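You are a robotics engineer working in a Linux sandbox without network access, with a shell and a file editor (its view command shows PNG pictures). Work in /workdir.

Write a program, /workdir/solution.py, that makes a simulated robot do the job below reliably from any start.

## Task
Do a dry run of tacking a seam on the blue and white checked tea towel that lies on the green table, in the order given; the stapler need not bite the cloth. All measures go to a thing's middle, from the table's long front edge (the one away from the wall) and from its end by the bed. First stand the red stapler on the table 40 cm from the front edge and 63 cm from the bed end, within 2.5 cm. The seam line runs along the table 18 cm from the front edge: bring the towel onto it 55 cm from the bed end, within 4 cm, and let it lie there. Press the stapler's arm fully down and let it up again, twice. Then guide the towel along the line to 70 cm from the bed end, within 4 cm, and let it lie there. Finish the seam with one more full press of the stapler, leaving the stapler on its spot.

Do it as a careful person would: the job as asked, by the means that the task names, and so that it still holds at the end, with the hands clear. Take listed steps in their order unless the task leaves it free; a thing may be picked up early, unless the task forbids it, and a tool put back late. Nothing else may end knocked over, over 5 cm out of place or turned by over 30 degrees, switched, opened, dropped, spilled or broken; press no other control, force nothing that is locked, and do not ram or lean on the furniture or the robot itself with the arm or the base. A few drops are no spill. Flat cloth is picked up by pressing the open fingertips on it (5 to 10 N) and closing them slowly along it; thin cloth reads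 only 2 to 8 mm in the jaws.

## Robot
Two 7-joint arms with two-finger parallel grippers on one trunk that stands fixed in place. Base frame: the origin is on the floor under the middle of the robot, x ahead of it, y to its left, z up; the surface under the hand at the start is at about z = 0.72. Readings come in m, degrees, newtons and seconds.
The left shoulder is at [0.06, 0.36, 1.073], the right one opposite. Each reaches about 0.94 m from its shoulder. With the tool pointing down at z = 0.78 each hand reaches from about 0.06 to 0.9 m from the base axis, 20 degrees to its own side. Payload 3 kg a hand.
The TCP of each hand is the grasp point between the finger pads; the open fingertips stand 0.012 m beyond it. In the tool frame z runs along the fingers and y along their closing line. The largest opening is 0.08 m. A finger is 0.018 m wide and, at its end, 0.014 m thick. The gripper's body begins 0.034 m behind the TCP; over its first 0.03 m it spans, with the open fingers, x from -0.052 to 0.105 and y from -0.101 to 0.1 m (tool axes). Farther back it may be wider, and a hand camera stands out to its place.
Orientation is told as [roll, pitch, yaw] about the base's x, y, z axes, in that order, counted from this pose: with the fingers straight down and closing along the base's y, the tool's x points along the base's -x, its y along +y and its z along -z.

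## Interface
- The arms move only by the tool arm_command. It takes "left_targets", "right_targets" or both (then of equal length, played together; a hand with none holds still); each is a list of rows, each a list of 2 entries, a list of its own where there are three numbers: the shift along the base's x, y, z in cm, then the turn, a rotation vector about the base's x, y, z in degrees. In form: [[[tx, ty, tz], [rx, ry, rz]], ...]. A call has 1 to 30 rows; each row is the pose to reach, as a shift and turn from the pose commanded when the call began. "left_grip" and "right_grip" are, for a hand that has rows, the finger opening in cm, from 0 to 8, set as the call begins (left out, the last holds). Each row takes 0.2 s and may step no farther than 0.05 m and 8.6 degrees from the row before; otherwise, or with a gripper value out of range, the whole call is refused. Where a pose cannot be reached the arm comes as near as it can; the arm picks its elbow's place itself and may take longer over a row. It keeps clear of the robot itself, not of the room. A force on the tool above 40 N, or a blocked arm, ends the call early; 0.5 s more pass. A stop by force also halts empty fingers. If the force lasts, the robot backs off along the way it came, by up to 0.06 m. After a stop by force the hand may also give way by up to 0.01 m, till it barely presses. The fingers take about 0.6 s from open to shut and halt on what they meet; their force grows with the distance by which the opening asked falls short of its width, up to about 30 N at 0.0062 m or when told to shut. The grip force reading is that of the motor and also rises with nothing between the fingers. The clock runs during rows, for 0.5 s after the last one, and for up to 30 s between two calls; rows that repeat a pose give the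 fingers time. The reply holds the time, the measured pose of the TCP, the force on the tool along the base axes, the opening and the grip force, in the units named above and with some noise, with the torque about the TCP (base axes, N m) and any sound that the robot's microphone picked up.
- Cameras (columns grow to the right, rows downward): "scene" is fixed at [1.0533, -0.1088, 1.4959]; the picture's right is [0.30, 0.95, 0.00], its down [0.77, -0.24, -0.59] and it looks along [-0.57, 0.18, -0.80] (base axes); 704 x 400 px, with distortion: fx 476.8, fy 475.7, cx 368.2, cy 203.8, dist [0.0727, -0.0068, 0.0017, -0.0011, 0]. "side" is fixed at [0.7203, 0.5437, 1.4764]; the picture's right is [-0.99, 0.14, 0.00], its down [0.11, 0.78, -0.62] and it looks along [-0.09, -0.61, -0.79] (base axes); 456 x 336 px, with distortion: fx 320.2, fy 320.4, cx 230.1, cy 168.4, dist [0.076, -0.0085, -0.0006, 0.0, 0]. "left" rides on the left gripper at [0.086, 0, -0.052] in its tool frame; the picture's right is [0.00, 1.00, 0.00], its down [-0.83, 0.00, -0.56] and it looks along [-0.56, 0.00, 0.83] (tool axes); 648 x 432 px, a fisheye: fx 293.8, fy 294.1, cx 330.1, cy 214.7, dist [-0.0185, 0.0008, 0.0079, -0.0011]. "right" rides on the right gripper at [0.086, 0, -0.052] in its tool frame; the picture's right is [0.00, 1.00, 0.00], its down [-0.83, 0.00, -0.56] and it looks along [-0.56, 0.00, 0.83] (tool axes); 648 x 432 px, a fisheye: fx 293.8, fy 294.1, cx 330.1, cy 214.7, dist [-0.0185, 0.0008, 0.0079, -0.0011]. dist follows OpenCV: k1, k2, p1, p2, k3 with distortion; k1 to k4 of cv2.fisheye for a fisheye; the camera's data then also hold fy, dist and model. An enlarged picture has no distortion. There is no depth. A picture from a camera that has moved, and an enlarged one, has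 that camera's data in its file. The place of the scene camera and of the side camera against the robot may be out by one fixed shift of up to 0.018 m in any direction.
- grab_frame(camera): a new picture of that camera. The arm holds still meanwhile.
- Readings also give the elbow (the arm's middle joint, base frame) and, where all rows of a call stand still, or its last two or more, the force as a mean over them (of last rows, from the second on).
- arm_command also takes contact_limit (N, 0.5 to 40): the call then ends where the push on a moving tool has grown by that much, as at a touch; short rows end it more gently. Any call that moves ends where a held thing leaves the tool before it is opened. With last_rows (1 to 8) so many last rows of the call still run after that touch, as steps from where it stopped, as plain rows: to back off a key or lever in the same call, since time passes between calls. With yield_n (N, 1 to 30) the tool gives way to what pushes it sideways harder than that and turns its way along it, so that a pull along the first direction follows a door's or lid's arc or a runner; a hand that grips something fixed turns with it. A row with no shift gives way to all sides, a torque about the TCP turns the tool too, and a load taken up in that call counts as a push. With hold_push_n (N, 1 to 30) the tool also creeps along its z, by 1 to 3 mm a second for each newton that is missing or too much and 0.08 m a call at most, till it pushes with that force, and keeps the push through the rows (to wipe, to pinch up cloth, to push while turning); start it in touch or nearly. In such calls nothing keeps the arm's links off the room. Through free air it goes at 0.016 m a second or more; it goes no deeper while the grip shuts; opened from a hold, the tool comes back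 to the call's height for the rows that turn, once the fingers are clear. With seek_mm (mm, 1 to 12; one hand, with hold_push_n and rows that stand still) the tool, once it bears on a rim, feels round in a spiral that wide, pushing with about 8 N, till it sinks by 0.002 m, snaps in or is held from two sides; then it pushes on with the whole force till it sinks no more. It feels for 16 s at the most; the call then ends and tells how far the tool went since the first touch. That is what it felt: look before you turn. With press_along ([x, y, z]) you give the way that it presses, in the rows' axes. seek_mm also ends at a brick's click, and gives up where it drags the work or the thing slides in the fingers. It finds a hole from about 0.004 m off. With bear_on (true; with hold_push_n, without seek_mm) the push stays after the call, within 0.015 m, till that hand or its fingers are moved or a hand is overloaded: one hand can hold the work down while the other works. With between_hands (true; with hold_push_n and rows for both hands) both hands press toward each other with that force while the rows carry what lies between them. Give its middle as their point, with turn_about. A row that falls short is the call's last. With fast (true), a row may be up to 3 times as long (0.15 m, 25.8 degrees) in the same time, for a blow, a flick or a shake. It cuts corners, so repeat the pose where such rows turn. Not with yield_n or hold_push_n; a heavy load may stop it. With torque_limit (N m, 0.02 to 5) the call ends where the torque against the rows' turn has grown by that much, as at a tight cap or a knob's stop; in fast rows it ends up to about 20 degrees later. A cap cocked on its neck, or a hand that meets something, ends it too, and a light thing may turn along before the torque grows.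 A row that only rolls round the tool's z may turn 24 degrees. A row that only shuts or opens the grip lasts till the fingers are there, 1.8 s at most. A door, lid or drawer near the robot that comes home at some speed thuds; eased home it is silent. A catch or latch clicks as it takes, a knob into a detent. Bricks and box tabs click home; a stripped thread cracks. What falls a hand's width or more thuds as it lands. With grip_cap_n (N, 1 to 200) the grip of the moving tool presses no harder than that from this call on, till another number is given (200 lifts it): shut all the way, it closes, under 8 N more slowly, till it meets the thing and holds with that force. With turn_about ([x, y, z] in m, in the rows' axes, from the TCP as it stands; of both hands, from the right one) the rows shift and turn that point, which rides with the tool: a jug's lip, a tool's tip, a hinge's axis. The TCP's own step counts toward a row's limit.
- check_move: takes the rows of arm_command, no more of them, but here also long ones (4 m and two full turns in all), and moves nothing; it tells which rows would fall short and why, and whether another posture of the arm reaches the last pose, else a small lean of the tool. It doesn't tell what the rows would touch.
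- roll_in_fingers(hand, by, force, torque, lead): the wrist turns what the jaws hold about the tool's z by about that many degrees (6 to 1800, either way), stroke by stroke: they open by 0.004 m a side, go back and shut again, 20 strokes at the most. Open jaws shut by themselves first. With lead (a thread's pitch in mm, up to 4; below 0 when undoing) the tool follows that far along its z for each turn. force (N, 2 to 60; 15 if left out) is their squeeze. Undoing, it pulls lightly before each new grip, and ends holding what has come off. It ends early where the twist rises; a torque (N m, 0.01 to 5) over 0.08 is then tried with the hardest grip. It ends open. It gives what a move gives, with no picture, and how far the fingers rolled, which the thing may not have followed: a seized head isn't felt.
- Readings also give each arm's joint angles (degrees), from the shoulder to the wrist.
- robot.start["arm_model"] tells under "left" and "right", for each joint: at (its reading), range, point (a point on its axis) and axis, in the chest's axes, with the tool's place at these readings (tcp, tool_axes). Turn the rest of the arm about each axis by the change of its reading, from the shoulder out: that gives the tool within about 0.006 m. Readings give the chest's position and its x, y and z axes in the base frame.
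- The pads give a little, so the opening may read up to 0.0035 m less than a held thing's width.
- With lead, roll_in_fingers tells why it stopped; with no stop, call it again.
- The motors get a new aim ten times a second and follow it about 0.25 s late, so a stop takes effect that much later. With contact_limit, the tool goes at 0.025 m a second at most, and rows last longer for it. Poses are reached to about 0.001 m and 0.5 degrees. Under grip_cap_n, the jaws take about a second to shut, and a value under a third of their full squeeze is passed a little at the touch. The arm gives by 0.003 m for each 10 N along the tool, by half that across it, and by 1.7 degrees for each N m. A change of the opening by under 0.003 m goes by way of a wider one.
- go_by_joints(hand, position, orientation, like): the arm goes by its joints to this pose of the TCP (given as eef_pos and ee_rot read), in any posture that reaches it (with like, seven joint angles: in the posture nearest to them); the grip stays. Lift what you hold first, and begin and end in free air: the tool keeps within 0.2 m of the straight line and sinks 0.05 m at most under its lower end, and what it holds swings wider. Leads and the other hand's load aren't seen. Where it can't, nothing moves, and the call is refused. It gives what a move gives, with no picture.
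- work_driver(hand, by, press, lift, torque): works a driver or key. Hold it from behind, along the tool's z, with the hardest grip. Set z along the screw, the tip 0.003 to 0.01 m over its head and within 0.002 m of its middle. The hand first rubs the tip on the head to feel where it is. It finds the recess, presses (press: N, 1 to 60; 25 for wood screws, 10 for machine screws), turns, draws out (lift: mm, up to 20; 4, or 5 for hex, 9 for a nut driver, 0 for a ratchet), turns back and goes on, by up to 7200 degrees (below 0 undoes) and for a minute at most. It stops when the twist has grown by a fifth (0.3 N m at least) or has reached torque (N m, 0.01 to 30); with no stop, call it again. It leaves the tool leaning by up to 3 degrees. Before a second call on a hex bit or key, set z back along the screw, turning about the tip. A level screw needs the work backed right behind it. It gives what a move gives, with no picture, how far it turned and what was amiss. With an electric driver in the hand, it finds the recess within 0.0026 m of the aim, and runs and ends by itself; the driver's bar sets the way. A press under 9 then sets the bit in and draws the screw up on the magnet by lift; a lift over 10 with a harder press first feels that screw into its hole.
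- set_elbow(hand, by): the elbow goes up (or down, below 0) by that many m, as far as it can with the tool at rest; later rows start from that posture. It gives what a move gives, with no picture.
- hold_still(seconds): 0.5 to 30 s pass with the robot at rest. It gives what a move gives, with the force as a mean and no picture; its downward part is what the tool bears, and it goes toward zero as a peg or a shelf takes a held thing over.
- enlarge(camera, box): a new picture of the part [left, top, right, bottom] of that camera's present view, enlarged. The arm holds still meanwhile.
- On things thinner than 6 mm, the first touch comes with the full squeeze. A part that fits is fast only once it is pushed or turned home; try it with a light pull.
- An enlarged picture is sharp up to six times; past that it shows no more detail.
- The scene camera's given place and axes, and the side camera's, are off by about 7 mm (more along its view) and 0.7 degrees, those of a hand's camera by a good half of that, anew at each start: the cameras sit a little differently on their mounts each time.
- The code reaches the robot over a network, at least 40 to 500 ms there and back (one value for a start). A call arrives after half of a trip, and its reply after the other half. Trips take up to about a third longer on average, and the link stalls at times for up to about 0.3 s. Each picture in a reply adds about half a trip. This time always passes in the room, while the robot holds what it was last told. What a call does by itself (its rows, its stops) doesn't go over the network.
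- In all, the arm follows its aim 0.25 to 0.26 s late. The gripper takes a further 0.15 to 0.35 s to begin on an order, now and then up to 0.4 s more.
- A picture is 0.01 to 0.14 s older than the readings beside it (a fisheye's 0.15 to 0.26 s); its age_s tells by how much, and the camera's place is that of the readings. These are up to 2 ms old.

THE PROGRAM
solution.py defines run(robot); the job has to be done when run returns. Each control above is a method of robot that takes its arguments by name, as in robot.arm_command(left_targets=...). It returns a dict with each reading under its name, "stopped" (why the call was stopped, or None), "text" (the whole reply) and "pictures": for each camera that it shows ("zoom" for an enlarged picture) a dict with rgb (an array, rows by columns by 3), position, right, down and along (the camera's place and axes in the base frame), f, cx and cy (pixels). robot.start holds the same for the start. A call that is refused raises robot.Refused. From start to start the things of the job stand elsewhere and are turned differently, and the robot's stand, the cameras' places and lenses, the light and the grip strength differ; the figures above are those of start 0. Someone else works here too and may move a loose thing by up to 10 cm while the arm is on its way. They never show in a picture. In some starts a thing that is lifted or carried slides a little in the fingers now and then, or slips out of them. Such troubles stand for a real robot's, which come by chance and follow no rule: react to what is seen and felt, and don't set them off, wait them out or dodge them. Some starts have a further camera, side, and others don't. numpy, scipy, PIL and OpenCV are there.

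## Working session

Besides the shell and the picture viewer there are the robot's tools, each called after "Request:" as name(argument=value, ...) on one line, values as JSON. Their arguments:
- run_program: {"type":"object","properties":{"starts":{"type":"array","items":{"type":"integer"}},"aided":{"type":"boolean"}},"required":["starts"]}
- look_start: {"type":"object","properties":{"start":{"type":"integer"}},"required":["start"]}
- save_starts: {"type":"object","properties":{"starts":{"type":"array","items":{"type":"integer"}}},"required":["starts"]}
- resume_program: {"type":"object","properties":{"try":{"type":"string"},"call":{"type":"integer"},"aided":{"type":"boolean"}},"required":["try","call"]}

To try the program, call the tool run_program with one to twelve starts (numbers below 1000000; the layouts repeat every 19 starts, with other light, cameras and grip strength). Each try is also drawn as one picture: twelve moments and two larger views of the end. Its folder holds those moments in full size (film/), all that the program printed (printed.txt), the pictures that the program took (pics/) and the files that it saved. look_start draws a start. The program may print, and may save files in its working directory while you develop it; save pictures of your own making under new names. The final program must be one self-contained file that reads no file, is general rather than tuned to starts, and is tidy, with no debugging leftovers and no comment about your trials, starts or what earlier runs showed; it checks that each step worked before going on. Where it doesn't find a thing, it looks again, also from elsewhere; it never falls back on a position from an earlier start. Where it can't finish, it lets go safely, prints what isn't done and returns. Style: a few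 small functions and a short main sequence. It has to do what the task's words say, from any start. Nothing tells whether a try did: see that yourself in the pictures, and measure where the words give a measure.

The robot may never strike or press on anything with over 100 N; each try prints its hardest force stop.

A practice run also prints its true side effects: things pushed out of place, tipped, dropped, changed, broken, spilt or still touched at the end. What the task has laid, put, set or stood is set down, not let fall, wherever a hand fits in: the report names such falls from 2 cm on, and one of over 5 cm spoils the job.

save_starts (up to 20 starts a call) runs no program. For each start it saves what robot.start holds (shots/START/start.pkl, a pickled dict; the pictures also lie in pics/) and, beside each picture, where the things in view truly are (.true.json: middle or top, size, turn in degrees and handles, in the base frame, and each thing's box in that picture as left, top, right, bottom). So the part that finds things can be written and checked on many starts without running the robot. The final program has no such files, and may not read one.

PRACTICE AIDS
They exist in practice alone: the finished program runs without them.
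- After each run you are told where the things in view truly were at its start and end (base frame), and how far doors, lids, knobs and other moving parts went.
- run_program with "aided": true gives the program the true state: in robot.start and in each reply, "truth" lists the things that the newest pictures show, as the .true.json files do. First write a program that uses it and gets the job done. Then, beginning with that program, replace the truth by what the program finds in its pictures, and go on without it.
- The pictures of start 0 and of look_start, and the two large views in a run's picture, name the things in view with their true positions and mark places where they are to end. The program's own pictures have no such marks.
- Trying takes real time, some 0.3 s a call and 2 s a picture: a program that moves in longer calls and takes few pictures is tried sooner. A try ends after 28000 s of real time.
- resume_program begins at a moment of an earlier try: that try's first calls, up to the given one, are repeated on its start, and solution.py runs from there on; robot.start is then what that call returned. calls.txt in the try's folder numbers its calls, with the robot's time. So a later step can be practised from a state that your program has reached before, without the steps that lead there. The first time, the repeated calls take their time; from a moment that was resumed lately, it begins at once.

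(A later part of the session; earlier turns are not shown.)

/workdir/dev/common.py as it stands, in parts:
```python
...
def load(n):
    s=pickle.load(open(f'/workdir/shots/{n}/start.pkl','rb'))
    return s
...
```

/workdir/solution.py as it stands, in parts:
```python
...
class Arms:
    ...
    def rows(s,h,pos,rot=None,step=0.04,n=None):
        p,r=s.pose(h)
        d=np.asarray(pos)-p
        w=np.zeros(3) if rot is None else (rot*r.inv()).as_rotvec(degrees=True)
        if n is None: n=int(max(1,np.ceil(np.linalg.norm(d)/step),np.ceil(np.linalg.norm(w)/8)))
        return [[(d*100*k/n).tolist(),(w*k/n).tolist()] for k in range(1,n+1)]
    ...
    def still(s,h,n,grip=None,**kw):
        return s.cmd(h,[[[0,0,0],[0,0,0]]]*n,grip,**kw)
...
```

```bash
cd /workdir; cat > dev/main.py <<'E'
"""Dry run of tacking a seam: stand the stapler, then slide the towel and press, stop by stop."""
from collections import namedtuple

import cv2
import numpy as np
from numpy.linalg import norm
from scipy.optimize import least_squares
from scipy.spatial.transform import Rotation

# Places on the table: metres from its front edge and from its bed end.
STAPLER_SPOT = (0.40, 0.63)
FIRST_STOP = (0.18, 0.55)
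SECOND_STOP = (0.18, 0.70)
HANDOVER = (0.17, 0.64)

TABLE_Z = 0.72
TRAVEL_Z = TABLE_Z + 0.16
GRIP_Z = TABLE_Z + 0.046
LIFT = 0.03
LEAN = 20  # the fingers lean outward by this many degrees at the stapler, for reach
NOSE = 0.045  # from the stapler's middle to where its arm is pressed

SIDE = {"left": 1, "right": -1}
SHOULDER = {hand: np.array([0.06, 0.36 * side]) for hand, side in SIDE.items()}
CAMERA = [-0.086, 0, 0.052]  # from the TCP, with the fingers straight down

# Cross-sections of the stapler's red cap from nose to hinge: place, half width, bottom, top.
CAP = [(-0.066, 0.007, 0.042, 0.055), (-0.061, 0.015, 0.043, 0.058),
       (-0.035, 0.0165, 0.039, 0.060), (-0.005, 0.017, 0.035, 0.058),
       (0.042, 0.0165, 0.028, 0.050), (0.069, 0.0155, 0.029, 0.041),
       (0.072, 0.006, 0.024, 0.038)]
CAP_POINTS = np.array([(x, side * y, z) for x, half, low, top in CAP for side in (-1, 1)
                       for y, z in ((half, low), (half, top - 0.007), (half / 2, top))])

# The cells of a view from above, in the base frame.
CELL = 0.002
GRID = np.stack(np.meshgrid(np.arange(0.1, 1.1, CELL), np.arange(-0.9, 1.0, CELL),
                            indexing="ij"), -1)

Stapler = namedtuple("Stapler", "middle heading misfit")  # heading: from nose to hinge
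Towel = namedtuple("Towel", "middle heading cells whole")  # heading: of one of its sides


class Failed(Exception):
    """A step that could not be done."""


# ---------------------------------------------------------------- geometry

def unit(degrees):
    return np.array([np.cos(np.radians(degrees)), np.sin(np.radians(degrees))])


def bearing(vector):
    return np.degrees(np.arctan2(vector[1], vector[0]))


def wrap(degrees, period=360):
    return (degrees + period / 2) % period - period / 2


def attitude(yaw, lean=0):
    return Rotation.from_euler("yz", [-lean, yaw], degrees=True)


def outward(hand, point, heading):
    """The heading or its opposite, whichever points away from that hand's shoulder."""
    radial = bearing(point - SHOULDER[hand])
    return radial + wrap(heading - radial, 180)


class Table(namedtuple("Table", "corner heading")):
    """The front corner by the bed, and the direction from the front edge to the wall."""

    def at(self, place):
        return self.corner + place[0] * unit(self.heading) + place[1] * unit(self.heading - 90)

    def holds(self, points):
        offsets = points - self.corner
        return (offsets @ unit(self.heading) > -0.08) & (offsets @ unit(self.heading - 90) > 0)


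# ---------------------------------------------------------------- seeing

def project(pic, points):
    """Pixels of base-frame points in a hand camera's fisheye picture."""
    x, y, z = ((points - pic["position"]) @ pic[axis] for axis in ("right", "down", "along"))
    radius = np.hypot(x, y) + 1e-9
    angle = np.arctan2(radius, z)
    scale = angle * np.polyval([*pic["dist"][::-1], 1], angle ** 2) / radius
    return np.stack([pic["f"] * x * scale + pic["cx"], pic["fy"] * y * scale + pic["cy"]], -1)


def sight_line(pic, pixel):
    """Rough direction in which a pixel looks."""
    x, y = (pixel - [pic["cx"], pic["cy"]]) / pic["f"]
    angle = np.hypot(x, y)
    sideways = (x * pic["right"] + y * pic["down"]) * np.sinc(angle / np.pi)
    return sideways + np.cos(angle) * pic["along"]


def tints(pic):
    """Logarithms of red and of blue over green, which shade and exposure hardly change."""
    colour = np.log(cv2.GaussianBlur(pic["rgb"].astype(np.float32), (0, 0), 0.8) + 4)
    return colour[..., 0] - colour[..., 1], colour[..., 2] - colour[..., 1]


def morph(mask, operation, size):
    disc = cv2.getStructuringElement(cv2.MORPH_ELLIPSE, (size, size))
    return cv2.morphologyEx(mask.astype(np.uint8), operation, disc) > 0


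def outlines(mask, least_area):
    found = cv2.findContours(mask.astype(np.uint8), cv2.RETR_EXTERNAL, cv2.CHAIN_APPROX_NONE)[0]
    found = sorted(found, key=cv2.contourArea, reverse=True)
    return [outline[:, 0] for outline in found if cv2.contourArea(outline) > least_area]


def top_view(pic):
    """The tints on the table's plane, and the cells that are seen clear of the fingers."""
    pixels = project(pic, np.insert(GRID, 2, TABLE_Z, axis=2))
    u, v = pixels.astype(np.float32).transpose(2, 0, 1)
    seen = (np.hypot(u - pic["cx"], v - pic["cy"]) < pic["f"]) & (v < pic["cy"] + 0.2 * pic["f"])
    seen &= (v > 1) & (u > 1) & (u < pic["rgb"].shape[1] - 2)
    red, blue = (cv2.remap(tint, u, v, cv2.INTER_LINEAR) for tint in tints(pic))
    return red, blue, seen


def checked_cells(red, blue, seen):
    """The cells of blue cloth, with the white stripes filled in."""
    squares = seen & (blue - red > 0.6) & (blue > 0.25)
    return morph(morph(squares, cv2.MORPH_CLOSE, 17), cv2.MORPH_OPEN, 9)


def strongest_edge(image, valid, about):
    """A point and the normal's bearing of the line across which the image rises most."""
    rise = np.dstack(np.gradient(cv2.GaussianBlur(image, (0, 0), 2)))[valid]
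    points = GRID[valid]
    lines = []
    for normal in about + np.arange(-25, 25, 0.5) + 0.25:
        strips = np.round(points @ unit(normal) / CELL).astype(int)
        totals = np.bincount(strips - strips.min(), rise @ unit(normal))
        totals = np.convolve(totals, [0.25, 0.5, 0.25], "same")
        lines.append((totals.max(), normal, (totals.argmax() + strips.min()) * CELL))
    _, normal, offset = max(lines)
    on_line = abs(points @ unit(normal) - offset) < CELL
    weights = np.maximum(rise[on_line] @ unit(normal), 1e-9)
    return np.average(points[on_line], 0, weights), normal


def see_edges(pic):
    """The table's front edge and its bed end: floor and bed are both redder than its top."""
    red, blue, seen = top_view(pic)
    valid = morph(seen & ~checked_cells(red, blue, seen), cv2.MORPH_ERODE, 11)
    green = np.clip(np.percentile(red[valid], 20) - red, -0.08, 0).astype(np.float32)
    return strongest_edge(green, valid, 0), strongest_edge(green, valid, -90)


def table_through(front, end, heading):
    return Table(end + ((front - end) @ unit(heading)) * unit(heading), heading)


def see_towel(pic, table):
    red, blue, seen = top_view(pic)
    found = outlines(checked_cells(red, blue, seen & table.holds(GRID)), 0.01 / CELL ** 2)
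    if not found:
        return None
    cells = cv2.fillPoly(np.zeros(seen.shape, np.uint8), found[:1], 1) > 0
    whole = seen[morph(cells, cv2.MORPH_DILATE, 11)].all()
    return Towel(GRID[cells].mean(0), -cv2.minAreaRect(found[0])[2], cells, whole)


def towel_unmoved(pic, towel):
    """Whether the cloth near the camera still lies where it was seen before."""
    red, blue, seen = top_view(pic)
    differs = checked_cells(red, blue, seen) ^ towel.cells
    near = seen & (norm(GRID - pic["position"][:2], axis=2) < 0.25)
    return not morph(differs & near, cv2.MORPH_ERODE, 13).any()


def fit_stapler(pic, outline):
    """The standing pose at which the red cap best explains an outline."""
    directions = unit(np.arange(0, 360, 15))
    extent = (outline @ directions).max(0) + 0.5
    sight = sight_line(pic, outline.mean(0))
    distance = (GRIP_Z - pic["position"][2]) / min(sight[2], -0.1)
    guess = (pic["position"] + distance * sight)[:2]

    def misfit(pose):
        x, y, turn, rise = pose
        cap = Rotation.from_euler("z", turn).apply(CAP_POINTS) + [x, y, TABLE_Z + rise]
        gaps = (project(pic, cap) @ directions).max(0) - extent
        return np.append(gaps * distance / pic["f"], 0.5 * rise)

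    fits = [least_squares(misfit, [*guess, turn, 0], x_scale=[1, 1, 15, 1], max_nfev=20)
            for turn in np.radians(np.arange(0, 360, 60))]
    best = min(fits, key=lambda fit: fit.cost)
    return Stapler(best.x[:2], wrap(np.degrees(best.x[2])), np.sqrt(np.mean(best.fun ** 2)))


def see_stapler(pic, table):
    red, blue = tints(pic)
    cap = morph((red > 0.55) & (blue > -0.45), cv2.MORPH_OPEN, 5)
    fits = [fit_stapler(pic, outline) for outline in outlines(cap, 150)[:8]]
    fits = [fit for fit in fits if fit.misfit < 0.0026 and table.holds(fit.middle)]
    return min(fits, key=lambda fit: fit.misfit, default=None)


# ---------------------------------------------------------------- moving

class Arms:
    """Straight moves of one hand at a time, the other one being parked."""

    def __init__(self, robot):
        self.robot = robot
        self.now = robot.start
        self.hand = "left"

    def read(self, name):
        return np.array(self.now[f"{self.hand}_{name}"])

    def way_to(self, position, turn):
        """The shift (cm) and the rotation vector (degrees) from the present pose to another."""
        present = Rotation.from_euler("xyz", self.read("ee_rot"), degrees=True)
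        change = np.zeros(3) if turn is None else (turn * present.inv()).as_rotvec(degrees=True)
        return np.array([100 * (position - self.read("eef_pos")), change])

    def command(self, rows, grip=None, **options):
        if grip is not None:
            options[f"{self.hand}_grip"] = grip
        self.now = self.robot.arm_command(**{f"{self.hand}_targets": rows.tolist()}, **options)

    def move(self, position, turn=None, step=0.04, **options):
        """Go straight to a pose; False if something ended the move early."""
        while True:
            way = self.way_to(position, turn)
            count = int(max(norm(way[0]) / (100 * step), norm(way[1]) / 8)) + 1
            self.command(np.linspace(way / count, way, count)[:30], **options)
            if self.now["stopped"] or count <= 30:
                return not self.now["stopped"]

    def rise(self, height, **options):
        return self.move(self.read("eef_pos") + [0, 0, height], **options)

    def dwell(self, rows, **options):
        self.command(np.zeros((rows, 2, 3)), **options)

    def travel(self, position, turn):
        """Go to a pose with open fingers, passing above the things on the table."""
        start, goal = self.read("eef_pos"), np.array(position)
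        far = norm((goal - start)[:2]) > 0.08
        way = [[*point[:2], TRAVEL_Z] for point in (start, goal) if far and point[2] < TRAVEL_Z]
        for point, pose in zip([*way, goal], [None] * (far and start[2] < TRAVEL_Z) + [turn] * 2):
            if not self.move(point, pose, grip=8):
                raise Failed(f"the {self.hand} arm was stopped on its way")

    def park(self):
        self.travel([0.40, 0.5 * SIDE[self.hand], 1.08], attitude(0))

    def use(self, hand):
        if hand != self.hand:
            self.park()
            self.hand = hand

    def reaches(self, hand, point, yaw, spare):
        """Whether that hand can hold the stapler there, with some stretch to spare."""
        probe = Arms(self.robot)
        probe.now, probe.hand = self.now, hand
        farther = point + spare * unit(bearing(point - SHOULDER[hand]))
        row = probe.way_to([*farther, GRIP_Z], attitude(yaw, LEAN))
        return "fall short" not in self.robot.check_move(**{f"{hand}_targets": [row.tolist()]})["text"]

    def look(self):
        return self.robot.grab_frame(camera=self.hand)["pictures"][self.hand]

    def look_from(self, point, height, lean=-10):
        """A picture from that height above a point of the table's plane."""
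        self.use("left" if point[1] > -0.15 else "right")
        turn = attitude(0, lean)
        self.travel([*point, TABLE_Z + height] - turn.apply(CAMERA), turn)
        return self.look()

    def holding(self):
        return 0.02 < self.read("opening") < 0.05

    def let_go(self):
        """Set down what the hand holds, open the fingers and draw them up."""
        if self.holding():
            depth = self.read("eef_pos")[2] - GRIP_Z + 0.008
            self.rise(-depth, step=0.002, contact_limit=3)
        self.dwell(2, grip=8)
        self.rise(0.05, step=0.02)


# ---------------------------------------------------------------- the table

def measure_table(arms):
    """Find the table from high up, then measure each edge from right above it."""
    for viewpoint in ((0.30, 0.45), (0.24, 0.62), (0.38, 0.28)):
        (front, heading), (end, _) = see_edges(arms.look_from(viewpoint, 0.45))
        rough = table_through(front, end, heading)
        (near, _), (end, _) = see_edges(arms.look_from(rough.at((0, 0.03)), 0.28))
        (front, _), _ = see_edges(arms.look_from(rough.at((0, STAPLER_SPOT[1])), 0.28))
        table = table_through(front, end, bearing(front - near) + 90)
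        if norm(table.corner - rough.corner) < 0.03 and abs(table.heading - rough.heading) < 3:
            return table
    raise Failed("the table's edges were not found")


# ---------------------------------------------------------------- the stapler

def search_stapler(arms, table):
    for place in ((-0.03, 0.88), (-0.03, 0.55), (0.15, 0.70), (0.05, 1.08), (0.12, 0.35)):
        stapler = see_stapler(arms.look_from(table.at(place), 0.42, lean=-3), table)
        if stapler:
            return stapler
    raise Failed("no standing stapler was seen")


def placing_yaws(arms, table):
    """For each hand that reaches the spot, a yaw that keeps the stapler out of the towel's way."""
    spot, yaws = table.at(STAPLER_SPOT), {}
    for hand, side in SIDE.items():
        for turn in (85, 78, 70):
            if arms.reaches(hand, spot, table.heading - side * turn, spare=0.018):
                yaws[hand] = table.heading - side * turn
                break
    return yaws


def choose_hand(arms, stapler, yaws):
    """A hand that reaches the stapler; best one that reaches its spot too and faces its nose."""
    middle, heading, _ = stapler

    def drawbacks(hand):
        return (SIDE[hand] * middle[1] < -0.14,
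                not arms.reaches(hand, middle, outward(hand, middle, heading), spare=0),
                hand not in yaws,
                abs(wrap(heading - bearing(middle - SHOULDER[hand]))))

    return min(SIDE, key=drawbacks)


def hover_over_stapler(arms, table, stapler):
    """Line the open hand up just above the stapler and see it from there; None if it is gone."""
    for _ in range(3):
        yaw = outward(arms.hand, stapler.middle, stapler.heading)
        arms.travel([*(stapler.middle - 0.02 * unit(yaw)), GRIP_Z + 0.055], attitude(yaw, LEAN))
        expected, stapler = stapler, see_stapler(arms.look(), table)
        if not stapler or norm(stapler.middle - expected.middle) > 0.05:
            return None
        if norm(stapler.middle - expected.middle) < 0.02 and abs(wrap(stapler.heading - yaw, 180)) < 10:
            return stapler
    return None


def carry_stapler(arms, stapler, target, target_yaw):
    """Take the stapler by the sides of its cap to a target; gives where it should now stand."""
    yaw = outward(arms.hand, stapler.middle, stapler.heading)
    if arms.move([*stapler.middle, GRIP_Z], attitude(yaw, LEAN), step=0.005, contact_limit=4):
        arms.dwell(4, grip=0)
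    if arms.holding() and arms.rise(LIFT, step=0.01) and arms.holding():
        arms.move([*target, GRIP_Z + LIFT], attitude(target_yaw, LEAN), step=0.02)
        heading = stapler.heading + arms.read("ee_rot")[2] - yaw
        stapler = Stapler(arms.read("eef_pos")[:2], heading, 0)
    arms.let_go()
    return stapler


def stand_stapler(arms, table, stapler=None, within=0.012):
    """See that the stapler stands on its spot, and end with a hand hovering over it."""
    spot, yaws = table.at(STAPLER_SPOT), placing_yaws(arms, table)
    for _ in range(10):
        stapler = stapler or search_stapler(arms, table)
        arms.use(choose_hand(arms, stapler, yaws))
        stapler = hover_over_stapler(arms, table, stapler)
        if stapler and norm(stapler.middle - spot) < within:
            return stapler
        if stapler and arms.hand in yaws:
            stapler = carry_stapler(arms, stapler, spot, yaws[arms.hand])
        elif stapler:
            stapler = carry_stapler(arms, stapler, table.at(HANDOVER), table.heading)
    raise Failed("the stapler does not stand on its spot")


def press_stapler(arms, stapler):
    """Push the nose down to its hard stop with shut fingers, and let it up again."""
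    nose = stapler.middle - NOSE * unit(stapler.heading)
    above = [*nose, TABLE_Z + 0.088]
    arms.move(above, attitude(outward(arms.hand, nose, stapler.heading), 12), step=0.01, grip=0)
    arms.dwell(2)
    arms.rise(-0.028, step=0.002, contact_limit=2)
    top = arms.read("eef_pos")[2]
    arms.dwell(14, hold_push_n=15, press_along=[*(-0.25 * unit(stapler.heading)), -1])
    stroke, force = top - arms.read("eef_pos")[2], arms.read("ft_force")[2]
    arms.move(above, step=0.005)
    if not (0.008 < stroke < 0.024 and force > 10):
        raise Failed("the stapler's arm did not go fully down")


# ---------------------------------------------------------------- the towel

def find_towel(arms, table, near):
    """See the whole towel from above, looking first near a place and then along the table."""
    for place in (near, (0.2, 0.3), (0.2, 0.6), (0.2, 0.95)):
        middle = table.at(place)
        for height in (0.42, 0.46, 0.5):
            towel = see_towel(arms.look_from(middle - [0.2 * height, 0], height), table)
            if not towel:
                break
            if towel.whole and norm(towel.middle - middle) < 0.12:
                return towel
            middle = towel.middle
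    raise Failed("the towel was not seen")


def slide_towel(arms, table, towel, goal):
    """Draw the towel to a goal, flat and square, under fingertips set near its leading edge."""
    direction = bearing(goal - towel.middle)
    skew = wrap(towel.heading - table.heading, 90)
    start, end = towel.middle + 0.08 * unit(direction), goal + 0.08 * unit(direction - skew)
    yaw = wrap(direction + 45 * SIDE[arms.hand], 180) - 45 * SIDE[arms.hand]
    arms.travel([*start, TABLE_Z + 0.06], attitude(yaw))
    if not towel_unmoved(arms.look(), towel):
        return
    arms.rise(-0.052, step=0.003, contact_limit=3)
    if arms.read("eef_pos")[2] < TABLE_Z + 0.035:
        arms.dwell(3, hold_push_n=6)
        arms.move([*end, arms.read("eef_pos")[2]], attitude(yaw - skew), step=0.013, hold_push_n=6)
    arms.rise(0.04, step=0.015)


def lay_towel(arms, table, stop, near, within=0.015):
    """See that the towel lies at a stop of the seam line."""
    for _ in range(6):
        towel = find_towel(arms, table, near)
        if norm(towel.middle - table.at(stop)) < within:
            return towel
        slide_towel(arms, table, towel, table.at(stop))
        near = stop
    raise Failed("the towel does not lie at its stop")


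# ---------------------------------------------------------------- the job

def tack(arms, table, stapler, towel, stop, presses):
    """Press the stapler, once it and the towel are both seen to be in their places still."""
    stapler = stand_stapler(arms, table, stapler, within=0.016)
    if not towel_unmoved(arms.look(), towel):
        lay_towel(arms, table, stop, near=stop, within=0.022)
        stapler = stand_stapler(arms, table, stapler, within=0.016)
    for _ in range(presses):
        press_stapler(arms, stapler)
        stapler = stand_stapler(arms, table, stapler, within=0.016)
    return stapler


def run(robot):
    arms = Arms(robot)
    to_do = ["stand the stapler on its spot", "bring the towel onto the seam line", "press twice",
             "guide the towel along the line", "press once more", "check the result"]
    try:
        arms.hand = "right"
        table = measure_table(arms)
        stapler = stand_stapler(arms, table)
        to_do.pop(0)
        for stop, presses in ((FIRST_STOP, 2), (SECOND_STOP, 1)):
            towel = lay_towel(arms, table, stop, near=FIRST_STOP)
            to_do.pop(0)
            stapler = tack(arms, table, stapler, towel, stop, presses)
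            to_do.pop(0)
        lay_towel(arms, table, SECOND_STOP, near=SECOND_STOP, within=0.028)
        arms.park()
    except (Failed, robot.Refused) as trouble:
        print(f"Stopped: {trouble}. Not done: {'; '.join(to_do)}.")
        arms.let_go()
E
cat > dev/log.py <<'E'

# ---- development logging
import time as _time
_LOG=open('log.txt','w')
def _p(*a): print(*a,file=_LOG,flush=True)
def _fmt(v):
    if isinstance(v,Towel): return f'Towel({v.middle.round(4)},{v.heading:.1f},{v.cells.sum()*CELL**2:.4f},{v.whole})'
    if isinstance(v,Stapler): return f'Stapler({v.middle.round(4)},{v.heading:.1f},{v.misfit*1000:.1f})'
    if isinstance(v,Table): return f'Table({v.corner.round(4)},{v.heading:.2f}) spot {v.at(STAPLER_SPOT).round(4)}'
    return repr(v)
def _wrap(name):
    f=globals()[name]
    def g(*a,**k):
        if name in('carry_stapler','press_stapler','slide_towel'): _p('>>',name)
        r=f(*a,**k); _p('==',name,_fmt(r)); return r
    globals()[name]=g
for _n in 'measure_table see_stapler see_towel towel_unmoved placing_yaws choose_hand carry_stapler press_stapler slide_towel'.split():
    if _n in globals(): _wrap(_n)
class _R:
    def __init__(s,r): s.r=r; s.start=r.start; s.Refused=r.Refused
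    def __getattr__(s,n): return getattr(s.r,n)
    def arm_command(s,**k):
        n=s.r.arm_command(**k); h='left' if 'left_targets' in k else 'right'
        o={a:b for a,b in k.items() if 'targets' not in a and a!='press_along'}
        x=[l for l in n['text'].split('\n') if not l.startswith(('left_','right_','chest','t:','left joints','right joints','stopped'))]
        _p(f"t={n['t']:.1f} {h[0]} n={len(k[h+'_targets'])} {o} p={n[h+'_eef_pos']} r={n[h+'_ee_rot']} F={n[h+'_ft_force']} o={n[h+'_opening']} g={n[h+'_grasp_force']}",(n['stopped'] or '')[:90],x or '')
        return n
    def grab_frame(s,**k):
        r=s.r.grab_frame(**k)
        T=[f"{t['name']} {t['centre']} {t.get('yaw','')} {t.get('tilt','')}" for t in r.get('truth',[]) if t['name'] in('stapler','tea towel')]
        _p('   pic',k['camera'],*T); return r
_run=run
def run(robot): _run(_R(robot))
E
cat > dev/t4.py <<'E'
import sys,time; sys.path.insert(0,'dev')
from common import *
from main import *
np.set_printoptions(precision=1,suppress=True,linewidth=200)
for n in [19,20,22,24,25,29,32,35]:
    D=pickle.load(open(f'runs/006_start{n}/pics.pkl','rb')); T=D['T']
    t=np.array(T['green table']['top'][:2]); goal=t+[.035,-.018]
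    t0=time.time()
    (front, heading), (end, _) = see_edges(D['oL']); rough=table_through(front,end,heading)
    (near, _), (end, _) = see_edges(D['corner']); (front,_),_=see_edges(D['mid'])
    table = table_through(front, end, bearing(front - near) + 90)
    w=see_towel(D['towel'],table)
    print(n,1000*(rough.at(STAPLER_SPOT)-goal),rough.heading,1000*(table.at(STAPLER_SPOT)-goal),round(table.heading,2),1000*(table.corner-rough.corner),'towel',1000*(w.middle-T['tea towel']['centre'][:2]),round(wrap(w.heading,90),1),w.whole,towel_unmoved(D['mid'],w),round(time.time()-t0,1))
E
python3 dev/t4.py; cat dev/main.py dev/log.py > solution.py
```

```text
19 [-1.9 -1.3] -0.25 [ 4.5 -1.1] 0.08 [ 2.7 -2.1] towel [ 5.9 -7.5] 0.0 True True 0.6
20 [0.9 5.4] 0.25 [2.1 1.9] -0.38 [8.2 0.9] towel [ 0.6 -1.3] 0.4 True True 0.5
22 [-12.5 -10.7] -0.75 [-0.9  4. ] 0.09 [2.3 8.8] towel [-4.6 -6. ] -0.4 True True 0.5
24 [-0.3 -3.1] 0.25 [ 1.  -0.8] -0.34 [7.8 6.5] towel [-0.8 -5.5] 0.0 True True 0.5
25 [-5.8 -6.2] -0.75 [1.6 5.1] 0.26 [-3.8  4.3] towel [-3.2 -0.8] -0.8 True True 0.5
29 [-5.5  4.3] 0.75 [-4.1  2.8] -0.41 [14.2  6.7] towel [-6.8 -3.5] 0.4 True True 0.5
32 [-6.5 -4.2] -0.75 [-1.1  4.7] 0.06 [-3.5  3.3] towel [-4.6 -0.3] -0.7 True True 0.5
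35 [-11.3 -14.7] -0.75 [-3.3 -0.7] 0.08 [-1.1  8.3] towel [-8.5 -8.4] 0.0 True True 0.5
```

Request:
run_program(starts=[0,16], aided=true)

```text
start 0: the program crashed; ended at 0 s after 0 calls; force stops 0; side effects: none; picture: runs/007_start0/film.png
truly, at the start (base frame, m): stapler middle [0.708, -0.157, 0.736], turned 0.0 degrees; green table top [0.767, 0.035, 0.72], turned -90.0 degrees; tea towel middle [0.61, 0.342, 0.723], its own corners [[0.443, 0.456, 0.721], [0.445, 0.451, 0.723], [0.452, 0.452, 0.724], [0.456, 0.452, 0.726]], 26% lying open; stapler arm middle [0.709, -0.157, 0.761], turned to -0.0 degrees (shut 0.0, open 9.0); index card middle [0.715, -0.274, 0.72], turned -88.0 degrees; index card middle [0.808, -0.279, 0.72], turned -94.0 degrees; ink pad middle [0.8, -0.424, 0.728], turned -90.0 degrees; rubber stamp middle [0.885, -0.284, 0.759], turned -82.0 degrees
truly, at the end (base frame, m): stapler middle [0.708, -0.157, 0.736], turned 0.0 degrees; green table top [0.767, 0.035, 0.72], turned -90.0 degrees; tea towel middle [0.61, 0.342, 0.723], its own corners [[0.443, 0.456, 0.721], [0.445, 0.451, 0.723], [0.452, 0.452, 0.724], [0.456, 0.452, 0.726]], 26% lying open; stapler arm middle [0.709, -0.157, 0.761], turned to -0.0 degrees (shut 0.0, open 9.0); index card middle [0.715, -0.274, 0.72], turned -88.0 degrees; index card middle [0.808, -0.279, 0.72], turned -94.0 degrees; ink pad middle [0.8, -0.424, 0.728], turned -90.0 degrees; rubber stamp middle [0.885, -0.284, 0.759], turned -82.0 degrees
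truly, parts that move: stapler arm turns from 0 (shut) to 9 (open) degrees: -0 at the start, -0 to -0 on the way, -0 at the end
Traceback (most recent call last):
  File "solution.py", line 509, in run
    def run(robot): _run(_R(robot))
                    ~~~~^^^^^^^^^^^
  File "solution.py", line 464, in run
    table = measure_table(arms)
  File "solution.py", line 491, in g
    r=f(*a,**k); _p('==',name,_fmt(r)); return r
  File "solution.py", line 300, in measure_table
    (front, heading), (end, _) = see_edges(arms.look_from(viewpoint, 0.45))
                                           ~~~~~~~~~~~~~~^^^^^^^^^^^^^^^^^
  File "solution.py", line 278, in look_from
    self.use("left" if point[1] > -0.15 else "right")
    ~~~~~~~~^^^^^^^^^^^^^^^^^^^^^^^^^^^^^^^^^^^^^^^^^
  File "solution.py", line 262, in use
    self.park()
    ~~~~~~~~~^^
  File "solution.py", line 258, in park
    self.travel([0.40, 0.5 * SIDE[self.hand], 1.08], attitude(0))
    ~~~~~~~~~~~^^^^^^^^^^^^^^^^^^^^^^^^^^^^^^^^^^^^^^^^^^^^^^^^^^
  File "solution.py", line 253, in travel
    for point, pose in zip([*way, goal], [None] * (far and start[2] < TRAVEL_Z) + [turn] * 2):
                                         ~~~~~~~^~~~~~~~~~~~~~~~~~~~~~~~~~~~~~~
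TypeError: can't multiply sequence by non-int of type 'numpy.bool'

start 16: the program crashed; ended at 0 s after 0 calls; force stops 0; side effects: none; picture: runs/007_start16/film.png
truly, at the start (base frame, m): stapler middle [0.435, -0.455, 0.736], turned 0.0 degrees; green table top [0.717, 0.085, 0.72], turned -90.0 degrees; tea towel middle [0.56, 0.392, 0.723], its own corners [[0.393, 0.506, 0.721], [0.395, 0.501, 0.723], [0.402, 0.502, 0.724], [0.406, 0.502, 0.726]], 26% lying open; stapler arm middle [0.436, -0.455, 0.761], turned to -0.0 degrees (shut 0.0, open 9.0); index card middle [0.635, -0.31, 0.72], turned -88.0 degrees; index card middle [0.728, -0.315, 0.72], turned -94.0 degrees; ink pad middle [0.72, -0.46, 0.728], turned -90.0 degrees; rubber stamp middle [0.805, -0.32, 0.759], turned -82.0 degrees
truly, at the end (base frame, m): stapler middle [0.435, -0.455, 0.736], turned 0.0 degrees; green table top [0.717, 0.085, 0.72], turned -90.0 degrees; tea towel middle [0.56, 0.392, 0.723], its own corners [[0.393, 0.506, 0.721], [0.395, 0.501, 0.723], [0.402, 0.502, 0.724], [0.406, 0.502, 0.726]], 26% lying open; stapler arm middle [0.436, -0.455, 0.761], turned to -0.0 degrees (shut 0.0, open 9.0); index card middle [0.635, -0.31, 0.72], turned -88.0 degrees; index card middle [0.728, -0.315, 0.72], turned -94.0 degrees; ink pad middle [0.72, -0.46, 0.728], turned -90.0 degrees; rubber stamp middle [0.805, -0.32, 0.759], turned -82.0 degrees
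truly, parts that move: stapler arm turns from 0 (shut) to 9 (open) degrees: -0 at the start, -0 to -0 on the way, -0 at the end
Traceback (most recent call last):
  File "solution.py", line 509, in run
    def run(robot): _run(_R(robot))
                    ~~~~^^^^^^^^^^^
  File "solution.py", line 464, in run
    table = measure_table(arms)
  File "solution.py", line 491, in g
    r=f(*a,**k); _p('==',name,_fmt(r)); return r
  File "solution.py", line 300, in measure_table
    (front, heading), (end, _) = see_edges(arms.look_from(viewpoint, 0.45))
                                           ~~~~~~~~~~~~~~^^^^^^^^^^^^^^^^^
  File "solution.py", line 278, in look_from
    self.use("left" if point[1] > -0.15 else "right")
    ~~~~~~~~^^^^^^^^^^^^^^^^^^^^^^^^^^^^^^^^^^^^^^^^^
  File "solution.py", line 262, in use
    self.park()
    ~~~~~~~~~^^
  File "solution.py", line 258, in park
    self.travel([0.40, 0.5 * SIDE[self.hand], 1.08], attitude(0))
    ~~~~~~~~~~~^^^^^^^^^^^^^^^^^^^^^^^^^^^^^^^^^^^^^^^^^^^^^^^^^^
  File "solution.py", line 253, in travel
    for point, pose in zip([*way, goal], [None] * (far and start[2] < TRAVEL_Z) + [turn] * 2):
                                         ~~~~~~~^~~~~~~~~~~~~~~~~~~~~~~~~~~~~~~
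TypeError: can't multiply sequence by non-int of type 'numpy.bool'
```

```bash
cd /workdir; python3 - <<'E'
s=open('dev/main.py').read()
a=s.index('        start, goal = self.read("eef_pos"), np.array(position)'); b=s.index('            if not self.move(point, pose, grip=8)')
s=s[:a]+'''        start, route = self.read("eef_pos"), [(position, turn)]
        if norm((position - start)[:2]) > 0.08:
            route = [([*point[:2], TRAVEL_Z], pose) for point, pose in ((start, None), *route)
                     if point[2] < TRAVEL_Z] + route
        for point, pose in route:
'''+s[b:]
open('dev/main.py','w').write(s)
E
cat dev/main.py dev/log.py > solution.py
```

```text
(no output)
```

Request:
run_program(starts=[0], aided=true)

```text
start 0: the program ran to its end; ended at 173 s after 129 calls; force stops 0; side effects: none; picture: runs/008_start0/film.png
truly, at the start (base frame, m): stapler middle [0.708, -0.157, 0.736], turned 0.0 degrees; green table top [0.767, 0.035, 0.72], turned -90.0 degrees; tea towel middle [0.61, 0.342, 0.723], its own corners [[0.443, 0.456, 0.721], [0.445, 0.451, 0.723], [0.452, 0.452, 0.724], [0.456, 0.452, 0.726]], 26% lying open; stapler arm middle [0.709, -0.157, 0.761], turned to -0.0 degrees (shut 0.0, open 9.0); index card middle [0.715, -0.274, 0.72], turned -88.0 degrees; index card middle [0.808, -0.279, 0.72], turned -94.0 degrees; ink pad middle [0.8, -0.424, 0.728], turned -90.0 degrees; rubber stamp middle [0.885, -0.284, 0.759], turned -82.0 degrees
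truly, at the end (base frame, m): stapler middle [0.582, 0.008, 0.736], turned 1.0 degrees; green table top [0.767, 0.035, 0.72], turned -90.0 degrees; tea towel middle [0.61, 0.342, 0.723], its own corners [[0.443, 0.456, 0.721], [0.445, 0.451, 0.723], [0.452, 0.452, 0.724], [0.456, 0.452, 0.726]], 26% lying open; stapler arm middle [0.583, 0.008, 0.761], turned to -0.0 degrees (shut 0.0, open 9.0); index card middle [0.715, -0.274, 0.72], turned -88.0 degrees; index card middle [0.808, -0.279, 0.72], turned -94.0 degrees; rubber stamp middle [0.885, -0.284, 0.759], turned -82.0 degrees
truly, parts that move: stapler arm turns from 0 (shut) to 9 (open) degrees: -0 at the start, -0 to 0.5 on the way, -0 at the end
Stopped: the stapler does not stand on its spot. Not done: stand the stapler on its spot; bring the towel onto the seam line; press twice; guide the towel along the line; press once more; check the result.
```

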